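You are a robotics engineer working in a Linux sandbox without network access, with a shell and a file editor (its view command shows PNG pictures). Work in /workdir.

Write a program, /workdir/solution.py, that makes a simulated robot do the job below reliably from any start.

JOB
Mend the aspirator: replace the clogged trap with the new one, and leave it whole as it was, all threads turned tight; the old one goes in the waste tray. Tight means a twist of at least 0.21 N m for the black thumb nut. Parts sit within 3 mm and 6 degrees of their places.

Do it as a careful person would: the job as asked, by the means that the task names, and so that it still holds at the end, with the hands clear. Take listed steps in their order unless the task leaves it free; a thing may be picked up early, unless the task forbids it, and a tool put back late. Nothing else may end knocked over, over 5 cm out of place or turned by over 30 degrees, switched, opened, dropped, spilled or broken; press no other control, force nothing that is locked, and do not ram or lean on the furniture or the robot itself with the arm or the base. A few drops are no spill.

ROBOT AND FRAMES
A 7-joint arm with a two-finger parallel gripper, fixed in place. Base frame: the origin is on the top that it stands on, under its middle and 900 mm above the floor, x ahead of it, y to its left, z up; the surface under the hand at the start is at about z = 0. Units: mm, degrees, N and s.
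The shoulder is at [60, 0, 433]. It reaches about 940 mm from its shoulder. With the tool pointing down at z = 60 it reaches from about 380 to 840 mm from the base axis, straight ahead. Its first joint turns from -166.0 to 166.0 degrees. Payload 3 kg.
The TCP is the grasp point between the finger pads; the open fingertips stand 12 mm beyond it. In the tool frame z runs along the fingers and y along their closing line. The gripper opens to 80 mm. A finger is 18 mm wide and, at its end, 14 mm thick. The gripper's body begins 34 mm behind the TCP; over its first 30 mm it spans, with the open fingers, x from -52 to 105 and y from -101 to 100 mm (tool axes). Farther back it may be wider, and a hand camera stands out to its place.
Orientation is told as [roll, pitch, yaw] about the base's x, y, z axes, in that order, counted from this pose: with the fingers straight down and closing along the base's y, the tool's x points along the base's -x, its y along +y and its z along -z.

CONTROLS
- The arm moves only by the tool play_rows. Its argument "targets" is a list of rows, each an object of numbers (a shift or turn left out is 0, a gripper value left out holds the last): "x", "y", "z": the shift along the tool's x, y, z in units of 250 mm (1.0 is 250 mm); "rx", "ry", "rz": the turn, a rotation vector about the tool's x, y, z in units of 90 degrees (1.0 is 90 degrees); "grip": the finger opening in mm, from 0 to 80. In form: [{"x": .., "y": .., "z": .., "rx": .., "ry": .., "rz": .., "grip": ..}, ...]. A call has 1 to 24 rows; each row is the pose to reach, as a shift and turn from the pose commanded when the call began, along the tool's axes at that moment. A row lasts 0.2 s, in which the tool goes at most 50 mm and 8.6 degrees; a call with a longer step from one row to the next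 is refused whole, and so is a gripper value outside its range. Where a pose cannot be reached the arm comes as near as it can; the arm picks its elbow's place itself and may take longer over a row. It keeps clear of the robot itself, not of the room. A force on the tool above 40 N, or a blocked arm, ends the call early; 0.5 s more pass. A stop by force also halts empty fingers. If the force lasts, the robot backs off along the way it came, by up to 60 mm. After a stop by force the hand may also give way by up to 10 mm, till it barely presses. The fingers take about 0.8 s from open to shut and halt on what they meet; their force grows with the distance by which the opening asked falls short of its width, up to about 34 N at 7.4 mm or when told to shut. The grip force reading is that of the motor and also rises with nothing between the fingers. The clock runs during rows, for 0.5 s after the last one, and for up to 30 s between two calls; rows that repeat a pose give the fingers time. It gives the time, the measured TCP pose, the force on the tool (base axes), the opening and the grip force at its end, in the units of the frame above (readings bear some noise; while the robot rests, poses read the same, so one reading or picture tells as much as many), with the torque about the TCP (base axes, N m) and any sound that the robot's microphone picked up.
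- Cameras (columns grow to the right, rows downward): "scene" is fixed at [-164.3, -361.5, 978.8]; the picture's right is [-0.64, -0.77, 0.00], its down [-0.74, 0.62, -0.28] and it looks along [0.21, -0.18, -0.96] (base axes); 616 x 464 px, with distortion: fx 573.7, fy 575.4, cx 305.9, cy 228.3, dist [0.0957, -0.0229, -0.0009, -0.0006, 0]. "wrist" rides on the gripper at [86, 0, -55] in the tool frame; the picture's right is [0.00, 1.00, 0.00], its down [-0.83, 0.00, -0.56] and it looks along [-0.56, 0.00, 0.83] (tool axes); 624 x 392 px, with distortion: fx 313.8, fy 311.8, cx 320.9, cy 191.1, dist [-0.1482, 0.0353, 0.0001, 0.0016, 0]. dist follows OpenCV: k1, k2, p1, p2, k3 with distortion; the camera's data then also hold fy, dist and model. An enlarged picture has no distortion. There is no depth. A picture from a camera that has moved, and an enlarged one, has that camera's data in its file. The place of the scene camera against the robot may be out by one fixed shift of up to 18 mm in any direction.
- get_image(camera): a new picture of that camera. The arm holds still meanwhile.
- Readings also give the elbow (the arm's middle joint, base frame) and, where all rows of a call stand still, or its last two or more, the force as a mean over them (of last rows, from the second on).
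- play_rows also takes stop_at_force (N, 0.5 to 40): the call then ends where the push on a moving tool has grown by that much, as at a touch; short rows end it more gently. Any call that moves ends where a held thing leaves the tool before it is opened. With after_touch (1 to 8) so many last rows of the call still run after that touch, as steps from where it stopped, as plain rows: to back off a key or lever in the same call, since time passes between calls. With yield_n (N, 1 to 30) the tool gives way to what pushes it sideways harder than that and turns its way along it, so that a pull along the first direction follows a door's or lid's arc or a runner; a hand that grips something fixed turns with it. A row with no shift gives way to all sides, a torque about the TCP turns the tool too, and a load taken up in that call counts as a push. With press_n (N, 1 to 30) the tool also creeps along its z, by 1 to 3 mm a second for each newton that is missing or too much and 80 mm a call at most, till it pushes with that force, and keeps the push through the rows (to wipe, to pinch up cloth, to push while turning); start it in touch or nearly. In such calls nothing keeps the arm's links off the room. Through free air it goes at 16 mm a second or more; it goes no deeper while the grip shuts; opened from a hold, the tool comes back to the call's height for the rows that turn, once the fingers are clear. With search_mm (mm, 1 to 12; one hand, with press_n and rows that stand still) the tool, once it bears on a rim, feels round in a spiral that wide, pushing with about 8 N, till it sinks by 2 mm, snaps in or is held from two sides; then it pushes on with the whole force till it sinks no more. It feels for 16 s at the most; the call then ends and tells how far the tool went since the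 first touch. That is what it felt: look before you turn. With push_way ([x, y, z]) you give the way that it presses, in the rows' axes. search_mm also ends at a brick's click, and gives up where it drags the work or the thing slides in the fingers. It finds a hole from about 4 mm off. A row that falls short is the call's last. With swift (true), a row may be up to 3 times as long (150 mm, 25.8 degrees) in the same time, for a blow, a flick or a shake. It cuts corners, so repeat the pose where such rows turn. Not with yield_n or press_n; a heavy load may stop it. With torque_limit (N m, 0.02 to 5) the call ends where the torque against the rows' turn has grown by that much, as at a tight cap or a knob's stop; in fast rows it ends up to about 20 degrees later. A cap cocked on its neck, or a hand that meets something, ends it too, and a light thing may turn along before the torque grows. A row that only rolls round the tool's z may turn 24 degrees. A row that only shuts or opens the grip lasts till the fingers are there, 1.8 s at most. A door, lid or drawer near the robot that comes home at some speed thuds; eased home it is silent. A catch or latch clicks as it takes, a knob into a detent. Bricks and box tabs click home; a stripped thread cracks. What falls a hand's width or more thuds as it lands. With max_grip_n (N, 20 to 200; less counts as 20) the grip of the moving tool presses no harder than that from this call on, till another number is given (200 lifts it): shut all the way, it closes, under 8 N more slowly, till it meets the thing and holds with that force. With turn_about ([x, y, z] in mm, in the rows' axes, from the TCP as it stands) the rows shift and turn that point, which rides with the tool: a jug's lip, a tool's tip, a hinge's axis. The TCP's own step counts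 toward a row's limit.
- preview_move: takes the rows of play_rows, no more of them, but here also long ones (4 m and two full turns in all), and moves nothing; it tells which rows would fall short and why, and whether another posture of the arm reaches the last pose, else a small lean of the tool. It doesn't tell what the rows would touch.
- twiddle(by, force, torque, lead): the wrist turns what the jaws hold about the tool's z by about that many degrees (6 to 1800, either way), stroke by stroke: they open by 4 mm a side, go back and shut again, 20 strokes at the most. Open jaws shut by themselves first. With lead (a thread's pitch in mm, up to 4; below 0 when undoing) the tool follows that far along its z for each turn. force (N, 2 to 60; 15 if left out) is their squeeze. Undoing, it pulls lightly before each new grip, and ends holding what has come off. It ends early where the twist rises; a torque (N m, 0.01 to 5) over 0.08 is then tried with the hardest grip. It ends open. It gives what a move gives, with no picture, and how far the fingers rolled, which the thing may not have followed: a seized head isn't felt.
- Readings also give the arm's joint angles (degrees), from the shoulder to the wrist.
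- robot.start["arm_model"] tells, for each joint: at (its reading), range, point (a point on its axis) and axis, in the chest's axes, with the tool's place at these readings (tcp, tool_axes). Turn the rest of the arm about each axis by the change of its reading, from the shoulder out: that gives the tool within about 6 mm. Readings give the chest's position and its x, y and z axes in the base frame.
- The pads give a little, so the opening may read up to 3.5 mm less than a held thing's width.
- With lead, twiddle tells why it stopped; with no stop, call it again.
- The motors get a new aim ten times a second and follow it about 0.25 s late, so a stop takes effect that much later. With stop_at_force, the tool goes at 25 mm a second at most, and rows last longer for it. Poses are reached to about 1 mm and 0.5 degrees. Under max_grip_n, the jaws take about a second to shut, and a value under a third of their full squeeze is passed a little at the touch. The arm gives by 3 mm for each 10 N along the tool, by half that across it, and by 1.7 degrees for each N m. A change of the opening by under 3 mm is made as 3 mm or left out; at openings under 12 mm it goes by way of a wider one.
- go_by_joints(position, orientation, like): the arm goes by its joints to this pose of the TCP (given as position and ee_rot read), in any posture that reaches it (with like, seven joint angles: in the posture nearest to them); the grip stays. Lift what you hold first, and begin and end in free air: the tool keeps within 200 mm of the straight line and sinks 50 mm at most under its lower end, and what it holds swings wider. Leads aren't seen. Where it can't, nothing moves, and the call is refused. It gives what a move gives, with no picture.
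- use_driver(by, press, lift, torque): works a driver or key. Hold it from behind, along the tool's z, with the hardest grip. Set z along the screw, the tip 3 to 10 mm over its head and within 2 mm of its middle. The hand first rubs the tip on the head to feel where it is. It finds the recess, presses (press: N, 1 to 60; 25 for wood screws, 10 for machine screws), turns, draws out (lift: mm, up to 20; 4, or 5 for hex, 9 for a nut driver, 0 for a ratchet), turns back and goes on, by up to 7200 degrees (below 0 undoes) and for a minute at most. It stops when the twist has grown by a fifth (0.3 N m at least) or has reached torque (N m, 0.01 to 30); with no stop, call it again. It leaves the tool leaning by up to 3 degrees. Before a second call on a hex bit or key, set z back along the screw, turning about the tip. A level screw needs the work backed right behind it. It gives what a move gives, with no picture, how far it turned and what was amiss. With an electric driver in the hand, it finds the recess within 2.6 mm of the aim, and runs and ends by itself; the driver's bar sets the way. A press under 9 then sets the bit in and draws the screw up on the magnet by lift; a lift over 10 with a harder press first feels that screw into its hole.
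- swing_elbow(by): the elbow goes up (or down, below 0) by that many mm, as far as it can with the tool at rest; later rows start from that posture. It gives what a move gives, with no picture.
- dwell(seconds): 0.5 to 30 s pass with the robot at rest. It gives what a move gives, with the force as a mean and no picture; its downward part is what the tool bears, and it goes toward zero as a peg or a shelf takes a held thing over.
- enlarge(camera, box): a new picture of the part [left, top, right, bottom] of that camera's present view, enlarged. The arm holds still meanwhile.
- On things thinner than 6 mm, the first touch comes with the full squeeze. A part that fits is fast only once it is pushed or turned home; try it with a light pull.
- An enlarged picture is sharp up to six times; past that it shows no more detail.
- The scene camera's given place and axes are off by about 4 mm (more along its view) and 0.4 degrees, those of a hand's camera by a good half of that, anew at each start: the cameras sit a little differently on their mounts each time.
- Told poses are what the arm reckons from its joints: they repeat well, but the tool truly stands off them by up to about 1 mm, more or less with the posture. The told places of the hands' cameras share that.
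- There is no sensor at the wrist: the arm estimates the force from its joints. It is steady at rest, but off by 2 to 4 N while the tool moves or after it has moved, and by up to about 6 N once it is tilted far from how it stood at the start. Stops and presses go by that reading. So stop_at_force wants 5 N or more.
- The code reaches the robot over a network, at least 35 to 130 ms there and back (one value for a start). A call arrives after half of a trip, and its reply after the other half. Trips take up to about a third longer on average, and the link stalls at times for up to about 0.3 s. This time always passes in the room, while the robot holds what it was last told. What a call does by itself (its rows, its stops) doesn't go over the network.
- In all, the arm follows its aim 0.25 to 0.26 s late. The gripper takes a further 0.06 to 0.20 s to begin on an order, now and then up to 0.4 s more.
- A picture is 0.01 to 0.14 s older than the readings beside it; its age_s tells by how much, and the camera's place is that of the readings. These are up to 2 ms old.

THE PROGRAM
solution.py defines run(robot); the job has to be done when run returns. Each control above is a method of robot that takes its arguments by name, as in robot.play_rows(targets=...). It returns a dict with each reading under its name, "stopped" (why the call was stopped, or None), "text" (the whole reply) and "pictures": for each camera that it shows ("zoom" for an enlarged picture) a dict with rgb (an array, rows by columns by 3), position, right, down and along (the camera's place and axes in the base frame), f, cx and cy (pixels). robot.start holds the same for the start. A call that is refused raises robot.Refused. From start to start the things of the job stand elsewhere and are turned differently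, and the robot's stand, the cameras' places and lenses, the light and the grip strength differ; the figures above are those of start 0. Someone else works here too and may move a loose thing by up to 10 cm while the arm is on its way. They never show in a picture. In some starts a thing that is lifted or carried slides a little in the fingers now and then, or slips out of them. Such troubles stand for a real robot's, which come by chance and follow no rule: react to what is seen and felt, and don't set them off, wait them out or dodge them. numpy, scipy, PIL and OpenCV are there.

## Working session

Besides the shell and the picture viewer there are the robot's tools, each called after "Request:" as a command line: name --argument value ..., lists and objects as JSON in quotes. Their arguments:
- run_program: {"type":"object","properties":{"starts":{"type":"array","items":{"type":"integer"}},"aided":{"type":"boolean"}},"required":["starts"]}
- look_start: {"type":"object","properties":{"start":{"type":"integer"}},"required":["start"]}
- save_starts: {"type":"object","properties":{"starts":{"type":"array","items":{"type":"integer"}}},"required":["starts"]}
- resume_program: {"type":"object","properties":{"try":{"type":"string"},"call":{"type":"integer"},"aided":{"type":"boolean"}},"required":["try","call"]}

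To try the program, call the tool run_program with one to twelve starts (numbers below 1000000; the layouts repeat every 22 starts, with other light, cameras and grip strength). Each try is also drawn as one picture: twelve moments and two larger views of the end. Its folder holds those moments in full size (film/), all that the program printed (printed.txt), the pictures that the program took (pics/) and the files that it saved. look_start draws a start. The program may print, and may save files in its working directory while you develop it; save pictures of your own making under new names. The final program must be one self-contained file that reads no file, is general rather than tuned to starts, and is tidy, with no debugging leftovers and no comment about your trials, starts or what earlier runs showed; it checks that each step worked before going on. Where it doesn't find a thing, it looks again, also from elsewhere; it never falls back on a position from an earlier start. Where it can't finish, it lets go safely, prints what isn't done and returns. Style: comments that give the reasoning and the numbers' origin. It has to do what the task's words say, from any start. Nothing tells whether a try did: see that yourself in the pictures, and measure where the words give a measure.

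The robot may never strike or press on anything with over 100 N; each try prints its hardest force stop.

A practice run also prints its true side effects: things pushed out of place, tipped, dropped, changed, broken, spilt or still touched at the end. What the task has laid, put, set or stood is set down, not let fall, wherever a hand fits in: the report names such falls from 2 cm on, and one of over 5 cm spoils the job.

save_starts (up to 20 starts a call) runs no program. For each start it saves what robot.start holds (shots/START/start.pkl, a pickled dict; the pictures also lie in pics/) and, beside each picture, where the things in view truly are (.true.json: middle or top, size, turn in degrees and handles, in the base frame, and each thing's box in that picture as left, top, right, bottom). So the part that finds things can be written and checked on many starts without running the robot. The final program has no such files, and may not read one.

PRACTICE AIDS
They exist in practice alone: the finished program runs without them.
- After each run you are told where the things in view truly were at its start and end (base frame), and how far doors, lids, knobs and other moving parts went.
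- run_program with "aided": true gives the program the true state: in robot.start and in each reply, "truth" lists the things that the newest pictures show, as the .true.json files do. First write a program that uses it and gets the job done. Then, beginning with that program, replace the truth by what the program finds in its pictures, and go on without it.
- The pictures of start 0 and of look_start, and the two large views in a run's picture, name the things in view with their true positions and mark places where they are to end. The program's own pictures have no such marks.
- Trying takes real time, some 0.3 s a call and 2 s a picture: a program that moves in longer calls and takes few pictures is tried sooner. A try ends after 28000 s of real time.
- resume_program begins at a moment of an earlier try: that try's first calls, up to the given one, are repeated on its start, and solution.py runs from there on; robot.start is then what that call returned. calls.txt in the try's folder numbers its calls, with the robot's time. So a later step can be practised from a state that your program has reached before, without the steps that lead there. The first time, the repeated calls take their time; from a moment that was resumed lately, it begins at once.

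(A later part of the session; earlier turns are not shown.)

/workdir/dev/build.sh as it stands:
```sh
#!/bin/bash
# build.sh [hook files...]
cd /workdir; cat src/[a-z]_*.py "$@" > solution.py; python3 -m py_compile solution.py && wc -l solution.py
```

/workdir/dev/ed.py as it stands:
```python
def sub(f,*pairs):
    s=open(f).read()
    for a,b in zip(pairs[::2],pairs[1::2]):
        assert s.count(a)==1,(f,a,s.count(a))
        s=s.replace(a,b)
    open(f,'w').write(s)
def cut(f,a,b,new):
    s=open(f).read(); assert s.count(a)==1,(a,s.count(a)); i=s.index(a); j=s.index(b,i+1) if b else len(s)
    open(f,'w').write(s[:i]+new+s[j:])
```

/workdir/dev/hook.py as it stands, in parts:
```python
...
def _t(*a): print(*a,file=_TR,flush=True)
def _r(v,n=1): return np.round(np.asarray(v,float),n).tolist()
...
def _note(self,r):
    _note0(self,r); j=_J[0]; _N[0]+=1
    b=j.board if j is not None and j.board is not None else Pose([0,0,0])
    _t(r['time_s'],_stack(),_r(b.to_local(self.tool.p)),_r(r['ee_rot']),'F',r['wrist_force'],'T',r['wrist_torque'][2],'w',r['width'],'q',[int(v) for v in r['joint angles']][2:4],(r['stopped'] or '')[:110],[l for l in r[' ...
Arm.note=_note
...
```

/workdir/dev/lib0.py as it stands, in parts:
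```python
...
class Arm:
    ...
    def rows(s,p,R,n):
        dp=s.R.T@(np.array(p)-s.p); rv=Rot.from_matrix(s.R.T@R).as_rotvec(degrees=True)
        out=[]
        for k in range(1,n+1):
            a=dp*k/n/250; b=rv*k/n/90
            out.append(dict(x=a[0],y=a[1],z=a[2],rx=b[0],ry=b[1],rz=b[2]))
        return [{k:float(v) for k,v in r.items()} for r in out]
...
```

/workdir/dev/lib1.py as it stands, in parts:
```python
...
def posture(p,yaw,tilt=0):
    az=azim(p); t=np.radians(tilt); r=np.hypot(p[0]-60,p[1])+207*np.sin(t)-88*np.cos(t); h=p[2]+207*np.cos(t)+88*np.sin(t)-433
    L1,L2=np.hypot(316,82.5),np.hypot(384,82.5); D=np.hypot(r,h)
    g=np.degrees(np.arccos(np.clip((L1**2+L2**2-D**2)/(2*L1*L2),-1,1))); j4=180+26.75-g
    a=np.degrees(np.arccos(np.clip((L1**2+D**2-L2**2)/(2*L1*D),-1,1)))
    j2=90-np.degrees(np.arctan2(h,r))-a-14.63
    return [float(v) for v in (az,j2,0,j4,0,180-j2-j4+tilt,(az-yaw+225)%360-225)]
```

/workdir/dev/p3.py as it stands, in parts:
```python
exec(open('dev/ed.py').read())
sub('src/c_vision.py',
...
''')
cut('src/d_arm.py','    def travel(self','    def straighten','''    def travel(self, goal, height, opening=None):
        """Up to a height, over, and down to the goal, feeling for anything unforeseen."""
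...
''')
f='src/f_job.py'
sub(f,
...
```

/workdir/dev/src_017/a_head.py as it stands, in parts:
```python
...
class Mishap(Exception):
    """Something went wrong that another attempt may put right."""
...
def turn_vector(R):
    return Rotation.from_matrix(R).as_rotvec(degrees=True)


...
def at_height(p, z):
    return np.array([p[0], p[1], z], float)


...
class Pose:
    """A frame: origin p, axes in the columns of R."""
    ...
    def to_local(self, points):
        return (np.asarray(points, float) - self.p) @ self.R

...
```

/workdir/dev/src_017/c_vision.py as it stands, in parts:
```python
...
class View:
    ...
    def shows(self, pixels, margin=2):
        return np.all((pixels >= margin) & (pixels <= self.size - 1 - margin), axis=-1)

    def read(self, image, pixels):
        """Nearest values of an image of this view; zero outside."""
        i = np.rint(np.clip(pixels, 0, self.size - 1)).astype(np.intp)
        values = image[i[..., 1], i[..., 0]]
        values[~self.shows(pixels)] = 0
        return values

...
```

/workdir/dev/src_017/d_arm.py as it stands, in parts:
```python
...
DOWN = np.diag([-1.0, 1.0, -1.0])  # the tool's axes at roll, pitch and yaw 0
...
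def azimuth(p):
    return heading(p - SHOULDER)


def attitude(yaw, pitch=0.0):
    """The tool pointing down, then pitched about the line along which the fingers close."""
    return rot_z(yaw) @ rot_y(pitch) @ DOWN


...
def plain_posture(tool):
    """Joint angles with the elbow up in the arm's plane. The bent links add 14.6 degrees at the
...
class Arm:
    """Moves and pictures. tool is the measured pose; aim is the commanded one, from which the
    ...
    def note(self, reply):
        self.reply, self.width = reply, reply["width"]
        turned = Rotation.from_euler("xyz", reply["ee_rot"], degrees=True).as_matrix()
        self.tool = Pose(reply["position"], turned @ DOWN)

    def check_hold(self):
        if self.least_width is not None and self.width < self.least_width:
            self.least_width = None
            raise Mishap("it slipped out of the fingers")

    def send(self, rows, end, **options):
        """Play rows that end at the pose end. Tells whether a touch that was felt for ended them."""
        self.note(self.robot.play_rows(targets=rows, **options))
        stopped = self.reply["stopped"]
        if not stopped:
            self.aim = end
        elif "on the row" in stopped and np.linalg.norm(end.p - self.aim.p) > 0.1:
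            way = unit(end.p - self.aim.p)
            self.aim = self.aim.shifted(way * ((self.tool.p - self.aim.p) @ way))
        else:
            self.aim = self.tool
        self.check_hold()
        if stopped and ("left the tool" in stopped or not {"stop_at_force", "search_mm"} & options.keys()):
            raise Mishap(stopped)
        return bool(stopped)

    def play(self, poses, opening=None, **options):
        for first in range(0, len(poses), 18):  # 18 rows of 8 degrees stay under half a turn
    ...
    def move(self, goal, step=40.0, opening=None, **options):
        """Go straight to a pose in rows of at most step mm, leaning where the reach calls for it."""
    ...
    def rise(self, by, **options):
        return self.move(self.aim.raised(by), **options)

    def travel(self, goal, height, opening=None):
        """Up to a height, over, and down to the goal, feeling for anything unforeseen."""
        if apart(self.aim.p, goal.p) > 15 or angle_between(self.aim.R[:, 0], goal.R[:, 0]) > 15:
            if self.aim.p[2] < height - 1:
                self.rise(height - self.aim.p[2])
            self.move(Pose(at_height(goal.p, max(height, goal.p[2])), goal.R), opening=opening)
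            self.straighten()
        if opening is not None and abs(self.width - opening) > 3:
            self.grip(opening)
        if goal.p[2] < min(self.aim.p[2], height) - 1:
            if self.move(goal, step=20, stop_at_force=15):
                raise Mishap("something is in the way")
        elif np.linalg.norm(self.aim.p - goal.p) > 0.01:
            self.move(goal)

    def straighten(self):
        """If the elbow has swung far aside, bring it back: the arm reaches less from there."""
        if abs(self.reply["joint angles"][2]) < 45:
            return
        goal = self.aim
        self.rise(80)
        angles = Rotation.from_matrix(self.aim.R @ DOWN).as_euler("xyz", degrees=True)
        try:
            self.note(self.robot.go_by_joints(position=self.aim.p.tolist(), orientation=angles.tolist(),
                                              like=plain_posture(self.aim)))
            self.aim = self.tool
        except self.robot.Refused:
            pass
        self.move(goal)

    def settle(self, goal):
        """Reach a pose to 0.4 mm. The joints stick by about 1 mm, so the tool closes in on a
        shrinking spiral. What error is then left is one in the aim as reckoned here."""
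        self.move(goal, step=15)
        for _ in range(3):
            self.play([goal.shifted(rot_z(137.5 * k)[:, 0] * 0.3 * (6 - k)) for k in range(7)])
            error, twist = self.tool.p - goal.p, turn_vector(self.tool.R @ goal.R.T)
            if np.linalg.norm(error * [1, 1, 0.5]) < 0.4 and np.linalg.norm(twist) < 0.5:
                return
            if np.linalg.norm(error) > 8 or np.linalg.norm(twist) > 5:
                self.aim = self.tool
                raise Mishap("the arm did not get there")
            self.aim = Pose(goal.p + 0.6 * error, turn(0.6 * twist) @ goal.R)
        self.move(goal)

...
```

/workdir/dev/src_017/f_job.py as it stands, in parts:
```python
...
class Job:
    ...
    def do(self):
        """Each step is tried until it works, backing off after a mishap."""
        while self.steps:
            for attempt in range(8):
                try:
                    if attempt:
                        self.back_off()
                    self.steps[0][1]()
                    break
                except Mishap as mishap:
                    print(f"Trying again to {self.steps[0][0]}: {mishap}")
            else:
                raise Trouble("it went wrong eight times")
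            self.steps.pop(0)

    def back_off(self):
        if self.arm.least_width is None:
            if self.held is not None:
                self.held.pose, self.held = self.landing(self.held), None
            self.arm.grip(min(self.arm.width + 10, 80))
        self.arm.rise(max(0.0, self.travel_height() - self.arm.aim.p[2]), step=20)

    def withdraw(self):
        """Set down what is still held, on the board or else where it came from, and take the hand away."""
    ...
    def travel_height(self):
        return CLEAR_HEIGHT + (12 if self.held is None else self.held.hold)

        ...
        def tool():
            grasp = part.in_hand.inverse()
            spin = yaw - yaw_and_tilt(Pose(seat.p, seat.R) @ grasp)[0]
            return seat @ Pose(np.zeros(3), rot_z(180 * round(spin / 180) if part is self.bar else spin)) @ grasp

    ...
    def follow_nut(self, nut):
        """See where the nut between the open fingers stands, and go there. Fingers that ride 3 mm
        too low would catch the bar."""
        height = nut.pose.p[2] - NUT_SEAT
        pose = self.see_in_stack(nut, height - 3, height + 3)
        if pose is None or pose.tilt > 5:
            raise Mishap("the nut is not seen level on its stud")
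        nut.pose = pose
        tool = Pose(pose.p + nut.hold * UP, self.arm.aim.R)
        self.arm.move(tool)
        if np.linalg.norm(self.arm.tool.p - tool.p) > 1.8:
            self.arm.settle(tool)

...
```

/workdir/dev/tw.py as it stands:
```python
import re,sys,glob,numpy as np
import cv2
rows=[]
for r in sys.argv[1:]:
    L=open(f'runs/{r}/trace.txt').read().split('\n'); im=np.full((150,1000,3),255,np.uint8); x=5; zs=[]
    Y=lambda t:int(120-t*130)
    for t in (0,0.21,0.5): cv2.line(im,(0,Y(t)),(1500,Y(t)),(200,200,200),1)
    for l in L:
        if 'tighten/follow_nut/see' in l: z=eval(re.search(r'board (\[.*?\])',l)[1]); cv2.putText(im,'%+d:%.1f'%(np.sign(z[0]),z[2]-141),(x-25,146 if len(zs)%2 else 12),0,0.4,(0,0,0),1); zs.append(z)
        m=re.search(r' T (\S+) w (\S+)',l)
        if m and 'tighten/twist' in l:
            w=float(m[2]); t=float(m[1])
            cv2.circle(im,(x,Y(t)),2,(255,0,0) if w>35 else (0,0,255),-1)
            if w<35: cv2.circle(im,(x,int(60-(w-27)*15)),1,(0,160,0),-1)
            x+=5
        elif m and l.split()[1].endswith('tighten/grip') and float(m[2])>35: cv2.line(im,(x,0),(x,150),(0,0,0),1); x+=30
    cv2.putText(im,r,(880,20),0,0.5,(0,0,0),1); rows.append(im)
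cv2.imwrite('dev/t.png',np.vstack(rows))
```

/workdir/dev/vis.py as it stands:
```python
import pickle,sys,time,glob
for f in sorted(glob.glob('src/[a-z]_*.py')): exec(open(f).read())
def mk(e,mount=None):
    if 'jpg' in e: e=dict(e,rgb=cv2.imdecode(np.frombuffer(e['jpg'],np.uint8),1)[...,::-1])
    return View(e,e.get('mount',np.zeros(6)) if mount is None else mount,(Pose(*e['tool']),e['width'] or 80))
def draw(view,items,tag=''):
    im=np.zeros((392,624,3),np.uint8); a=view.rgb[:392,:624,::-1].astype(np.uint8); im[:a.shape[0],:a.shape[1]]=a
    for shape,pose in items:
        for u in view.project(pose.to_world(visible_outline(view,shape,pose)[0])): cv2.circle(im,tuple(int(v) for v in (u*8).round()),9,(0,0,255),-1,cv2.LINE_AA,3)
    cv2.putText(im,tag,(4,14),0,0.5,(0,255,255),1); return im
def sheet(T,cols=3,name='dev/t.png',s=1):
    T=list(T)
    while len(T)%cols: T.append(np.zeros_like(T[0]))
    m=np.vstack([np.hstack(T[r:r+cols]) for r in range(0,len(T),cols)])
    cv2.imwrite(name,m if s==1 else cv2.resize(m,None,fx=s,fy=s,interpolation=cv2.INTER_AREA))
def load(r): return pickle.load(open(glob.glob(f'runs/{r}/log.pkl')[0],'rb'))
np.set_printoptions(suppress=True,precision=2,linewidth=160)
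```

Request:
resume_program --try "017_start55" --call 141 --aided true

```text
start 55: the program ran to its end; ended at 267 s after 8 calls; force stops 0; side effects: suction nut is still touched; picture: runs/021_start55/film.png
truly, at the start (base frame, mm): new trap middle [259.0, -719.0, 40.0], turned -85.0 degrees; blue baffle middle [197.0, -470.0, 107.0], turned 122.0 degrees; clear dome middle [197.0, -470.0, 117.0], turned 122.0 degrees; clamp bar middle [197.0, -471.0, 136.0], turned 122.0 degrees; black thumb nut middle [226.0, -516.0, 149.0], turned 122.0 degrees; black thumb nut middle [168.0, -425.0, 149.0], turned 122.0 degrees; suction waste top [35.0, -307.0, 12.0], turned 122.0 degrees; leaflet middle [-28.0, -671.0, 133.0], turned 114.0 degrees; aspirator middle [191.0, -474.0, 81.0], turned 122.0 degrees; waste tray middle [35.0, -307.0, 22.0], turned 122.0 degrees; aspirator board middle [197.0, -470.0, 4.0], turned 122.0 degrees
truly, at the end (base frame, mm): new trap middle [259.0, -720.0, 40.0], turned -85.0 degrees; blue baffle middle [197.0, -471.0, 107.0], turned 122.0 degrees; clear dome middle [197.0, -471.0, 117.0], turned 122.0 degrees; clamp bar middle [197.0, -471.0, 136.0], turned 122.0 degrees; black thumb nut middle [289.0, -579.0, 16.0], turned -37.0 degrees; black thumb nut middle [205.0, -312.0, 186.0], turned -43.0 degrees; suction waste top [35.0, -307.0, 12.0], turned 122.0 degrees; aspirator middle [191.0, -475.0, 81.0], turned 122.0 degrees; waste tray middle [35.0, -307.0, 22.0], turned 122.0 degrees; aspirator board middle [197.0, -471.0, 4.0], turned 122.0 degrees; leaflet middle [-28.0, -671.0, 133.0], turned 114.0 degrees
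start 257.1 [167.5, -424.6, 193.7] [0.2, -0.2, 100.2] [-142, 23, 59, 146, -44, 29, -144] 708.1 None []
swing 258.4 [167.7, -424.0, 194.5] [0.2, -0.1, 100.3] [-127, 15, 47, 147, -28, 24, -155] 723.3 None ['row 1']
swing 259.7 [167.6, -423.8, 194.4] [0.2, -0.2, 100.2] [-108, 11, 29, 148, -15, 22, -164] 728.0 None ['row 1']
in 261.0 [203.3, -312.2, 194.8] [0.1, 0.0, 100.2] [-102, -1, 38, 166, 3, 15, -167] 751.1 None []
sink 262.4 [204.6, -313.0, 74.1] [-0.1, 0.2, 100.1] [-66, 29, -9, 154, -50, -6, -124] 667.8 None []
rise 263.8 [203.3, -311.3, 194.2] [-0.1, 0.0, 100.1] [-110, -1, 46, 166, 5, 15, -169] 750.9 None []
out 265.2 [166.9, -424.0, 193.9] [-0.1, 0.1, 100.1] [-113, 12, 34, 148, -18, 21, -162] 726.9 None []
in 266.5 [204.4, -311.8, 194.2] [-0.1, 0.1, 100.1] [-108, -1, 44, 166, 4, 14, -168] 751.0 None []
```

```bash
cd /workdir; python3 - <<'E'
exec(open('dev/ed.py').read())
A='src/d_arm.py'; J='src/f_job.py'
sub(A,'''        stopped = self.reply["stopped"]
        if not stopped:
            self.aim = end
        elif "on the row" in stopped and''','''        stopped = self.reply["stopped"] or ""
        fell_short = any(key.startswith("out of reach") for key in self.reply)
        if not stopped and not fell_short:
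            self.aim = end
        elif "on the row" in stopped and''',
'''            raise Mishap(stopped)
''','''            raise Mishap(stopped)
        if fell_short and not self.is_near(end, 5, 10):
            raise Mishap("the arm fell short")
''',
'''    def send(self, rows''','''    def is_near(self, pose, distance, angle):
        return (np.linalg.norm(self.tool.p - pose.p) < distance
                and np.linalg.norm(turn_vector(self.tool.R @ pose.R.T)) < angle)

    def send(self, rows''',
'''            if np.linalg.norm(error) > 8 or np.linalg.norm(twist) > 5:
''','''            if not self.is_near(goal, 8, 5):
''',
'''            self.move(Pose(at_height(goal.p, max(height, goal.p[2])), goal.R), opening=opening)
            self.straighten()
''','''            self.raise_elbow()
            self.move(Pose(at_height(goal.p, max(height, goal.p[2])), goal.R), opening=opening)
            self.raise_elbow()
''')
cut(A,'    def straighten(self):','    def settle(self','''    def raise_elbow(self):
        """Rolls of the tool make the elbow drift aside, as the third joint shows. On a way toward the
        base, that would drive the first joint to its stop. One swing takes back some 15 degrees."""
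        for _ in range(3):
            if abs(self.reply["joint angles"][2]) > 25:
                self.note(self.robot.swing_elbow(by=100))
                self.aim = self.tool
                self.check_hold()

    def unwind(self, place):
        """If the elbow is far aside, go to a place in free air and there into the plain posture."""
        if abs(self.reply["joint angles"][2]) < 60:
            return
        self.move(Pose(place, attitude(azimuth(place))))
        angles = Rotation.from_matrix(self.aim.R @ DOWN).as_euler("xyz", degrees=True)
        self.note(self.robot.go_by_joints(position=self.aim.p.tolist(), orientation=angles.tolist(),
                                          like=plain_posture(self.aim)))
        self.aim = self.tool
        self.check_hold()

''')
sub(J,'''        self.arm.rise(max(0.0, self.travel_height() - self.arm.aim.p[2]), step=20)
''','''        self.arm.rise(max(0.0, self.travel_height() - self.arm.aim.p[2]), step=20)
        self.arm.unwind(at_height(self.board.p, 300))
''',
'''                except Mishap as mishap:
''','''                except (Mishap, self.robot.Refused) as mishap:
''',
'''        if np.linalg.norm(self.arm.tool.p - tool.p) > 1.8:
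''','''        if not self.arm.is_near(tool, 1.8, 2):
''')
sub('dev/hook.py',"[int(v) for v in r['joint angles']][2:4],","[int(v) for v in r['joint angles']][2:4],int(r['joint angles'][0]),[v for k,v in r.items() if 'reach' in k and v!='row 1'] or '',")
E
cat > dev/x3.py <<'E'

def run(robot):
    robot.start['pictures']=robot.get_image(camera='wrist')['pictures']; arm=Arm(robot); home=arm.aim
    def show(t): r=arm.reply; print(t,r['time_s'],r['position'],r['ee_rot'],[int(a) for a in r['joint angles']],r['elbow'][2],r['stopped'])
    try: arm.rise(80)
    except Mishap as m: print(m)
    arm.unwind(np.array([197,-470,300.])); show('unwound')
    arm.travel(home,194); show('back')
E
dev/build.sh dev/x3.py
```

```text
1446 solution.py
```

Request:
resume_program --try "017_start55" --call 142 --aided true

```text
start 55: the program crashed; ended at 260 s after 3 calls; force stops 0; side effects: suction nut is still touched; picture: runs/022_start55/film.png
truly, at the start (base frame, mm): new trap middle [259.0, -719.0, 40.0], turned -85.0 degrees; blue baffle middle [197.0, -470.0, 107.0], turned 122.0 degrees; clear dome middle [197.0, -470.0, 117.0], turned 122.0 degrees; clamp bar middle [197.0, -471.0, 136.0], turned 122.0 degrees; black thumb nut middle [226.0, -516.0, 149.0], turned 122.0 degrees; black thumb nut middle [168.0, -425.0, 149.0], turned 122.0 degrees; suction waste top [35.0, -307.0, 12.0], turned 122.0 degrees; leaflet middle [-28.0, -671.0, 133.0], turned 114.0 degrees; aspirator middle [191.0, -474.0, 81.0], turned 122.0 degrees; waste tray middle [35.0, -307.0, 22.0], turned 122.0 degrees; aspirator board middle [197.0, -470.0, 4.0], turned 122.0 degrees
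truly, at the end (base frame, mm): new trap middle [259.0, -720.0, 40.0], turned -85.0 degrees; blue baffle middle [197.0, -471.0, 107.0], turned 122.0 degrees; clear dome middle [197.0, -471.0, 117.0], turned 122.0 degrees; clamp bar middle [197.0, -471.0, 136.0], turned 122.0 degrees; black thumb nut middle [289.0, -579.0, 16.0], turned -37.0 degrees; black thumb nut middle [204.0, -322.0, 191.0], turned -51.0 degrees; suction waste top [35.0, -307.0, 12.0], turned 122.0 degrees; aspirator middle [191.0, -475.0, 81.0], turned 122.0 degrees; aspirator board middle [197.0, -471.0, 4.0], turned 122.0 degrees; waste tray middle [35.0, -307.0, 22.0], turned 122.0 degrees; leaflet middle [-28.0, -671.0, 133.0], turned 114.0 degrees
the arm fell short
Traceback (most recent call last):
  File "solution.py", line 1445, in run
    arm.unwind(np.array([197,-470,300.])); show('unwound')
    ~~~~~~~~~~^^^^^^^^^^^^^^^^^^^^^^^^^^^
  File "solution.py", line 662, in unwind
    self.move(Pose(place, attitude(azimuth(place))))
    ~~~~~~~~~^^^^^^^^^^^^^^^^^^^^^^^^^^^^^^^^^^^^^^^
  File "solution.py", line 628, in move
    return self.play(poses, opening, **options)
           ~~~~~~~~~^^^^^^^^^^^^^^^^^^^^^^^^^^^
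  File "solution.py", line 613, in play
    if self.send(rows, batch[-1], **options):
       ~~~~~~~~~^^^^^^^^^^^^^^^^^^^^^^^^^^^^
  File "solution.py", line 601, in send
    raise Mishap("the arm fell short")
<run_path>.Mishap: the arm fell short
```

```bash
cd /workdir; python3 - <<'E'
exec(open('dev/ed.py').read())
sub('src/d_arm.py','''        """If the elbow is far aside, go to a place in free air and there into the plain posture."""''','''        """If the elbow is far aside, go over and up to a place in free air, and there into the plain
        posture."""''','''        self.move(Pose(place, attitude(azimuth(place))))
''','''        self.move(Pose(at_height(place, self.aim.p[2]), self.aim.R))
        self.move(Pose(place, attitude(azimuth(place))))
''')
E
dev/build.sh dev/x3.py
```

```text
1448 solution.py
```

Request:
resume_program --try "017_start55" --call 142 --aided true

```text
start 55: the program ran to its end; ended at 274 s after 8 calls; force stops 0; side effects: suction nut is still touched; picture: runs/023_start55/film.png
truly, at the start (base frame, mm): new trap middle [259.0, -719.0, 40.0], turned -85.0 degrees; blue baffle middle [197.0, -470.0, 107.0], turned 122.0 degrees; clear dome middle [197.0, -470.0, 117.0], turned 122.0 degrees; clamp bar middle [197.0, -471.0, 136.0], turned 122.0 degrees; black thumb nut middle [226.0, -516.0, 149.0], turned 122.0 degrees; black thumb nut middle [168.0, -425.0, 149.0], turned 122.0 degrees; suction waste top [35.0, -307.0, 12.0], turned 122.0 degrees; leaflet middle [-28.0, -671.0, 133.0], turned 114.0 degrees; aspirator middle [191.0, -474.0, 81.0], turned 122.0 degrees; waste tray middle [35.0, -307.0, 22.0], turned 122.0 degrees; aspirator board middle [197.0, -470.0, 4.0], turned 122.0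 degrees
truly, at the end (base frame, mm): new trap middle [259.0, -720.0, 40.0], turned -85.0 degrees; blue baffle middle [197.0, -471.0, 107.0], turned 122.0 degrees; clear dome middle [197.0, -471.0, 117.0], turned 122.0 degrees; clamp bar middle [197.0, -471.0, 136.0], turned 122.0 degrees; black thumb nut middle [289.0, -579.0, 16.0], turned -37.0 degrees; black thumb nut middle [205.0, -312.0, 186.0], turned -44.0 degrees; suction waste top [35.0, -307.0, 12.0], turned 122.0 degrees; aspirator middle [191.0, -475.0, 81.0], turned 122.0 degrees; waste tray middle [35.0, -307.0, 22.0], turned 122.0 degrees; aspirator board middle [197.0, -471.0, 4.0], turned 122.0 degrees; leaflet middle [-28.0, -671.0, 133.0], turned 114.0 degrees
the arm fell short
unwound 268.6 [197.0, -470.4, 300.1] [0.0, 0.1, -73.5] [-82, 1, 8, 138, 0, 40, 0] 746.9 None
back 274.2 [204.5, -311.9, 193.9] [0.1, 0.0, 99.6] [-68, -1, 3, 166, 0, 15, -164] 750.3 None
```

```bash
cd /workdir; dev/build.sh dev/hook.py; python3 dev/tw.py 017_start{48,49,55,60,61}
```

```text
1475 solution.py
```

View /workdir/dev/t.png

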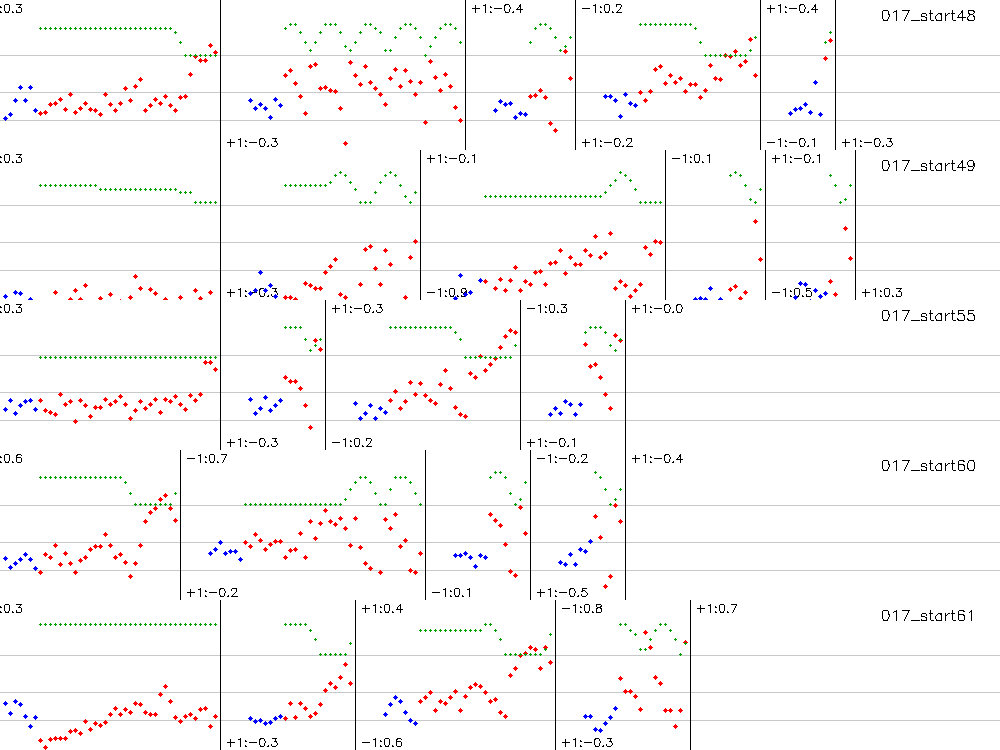

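```bash
cd /workdir; cat > dev/raw.py <<'E'
exec(open('dev/vis.py').read())
L=load('017_start57'); T=[]; seen=set()
for e in L:
    n=e['fits'][0][0]; k=(n,e['tag'])
    if n in('TRAP','BAFFLE','DOME') and e['tag'] in('take/see','fit_in/see_in_stack') and k not in seen:
        seen.add(k); T.append((k[::-1],draw(mk(e),[],str(k))))
sheet([t for _,t in sorted(T,key=lambda t:t[0])],3,s=0.7)
E
python3 dev/raw.py
```

```text
(no output)
```

View /workdir/dev/t.png

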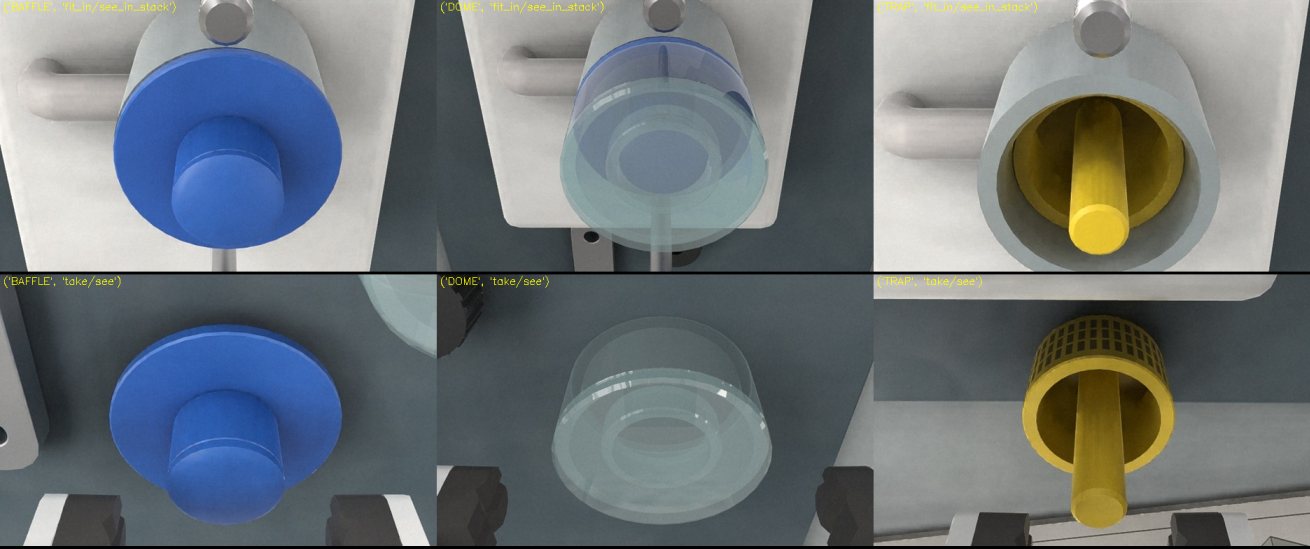

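```bash
cd /workdir; cat > dev/x4.py <<'E'

# ---- practice only: let the held part go somewhere along a carry, to try the recovery
_rng=np.random.default_rng(int(_tm.time()*1e6)%2**31); _plan={}; _gone={}; _PD=0.22
class _Rob:
    def __init__(s,r): s.r=r
    def __getattr__(s,k): return getattr(s.r,k)
    def play_rows(s,targets,**k):
        j=_J[0]; part=j.held; arm=j.arm
        if part is None or arm.least_width is None or 'x' not in targets[0]: return s.r.play_rows(targets=targets,**k)
        key=len(j.steps)
        if key not in _plan: _plan[key]=_rng.uniform(40,280) if _rng.random()<_PD else None; _gone[key]=0
        if _plan[key] is None: return s.r.play_rows(targets=targets,**k)
        P=np.array([[0,0,0]]+[[t['x'],t['y'],t['z']] for t in targets])*250; D=_gone[key]+np.cumsum(np.linalg.norm(np.diff(P,axis=0),axis=1)); _gone[key]=D[-1]
        if D[-1]<_plan[key]: return s.r.play_rows(targets=targets,**k)
        i=int(np.argmax(D>=_plan[key])); _plan[key]=None; rows=[dict(t) for t in targets[:i+2]]; rows[i]['grip']=min(arm.width+6,80)
        s.r.play_rows(targets=rows); r=s.r.play_rows(targets=[{'grip':0.0}]); r['stopped']='the held thing left the tool'
        T=s.r.get_image(camera='scene').get('truth',[])+s.r.get_image(camera='wrist').get('truth',[])
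        T={str((_r(j.board.to_local(t['centre']),0),t['tilt'])) for t in T if part.name in t['name']}
        print('DROP',part.name,_r(j.board.to_local(r['position']),0),'->',*T); _t('DROP',part.name,T)
        return r
_run2=run
def run(robot): _run2(_Rob(robot))
E
dev/build.sh dev/hook.py dev/x4.py
```

```text
1497 solution.py
```

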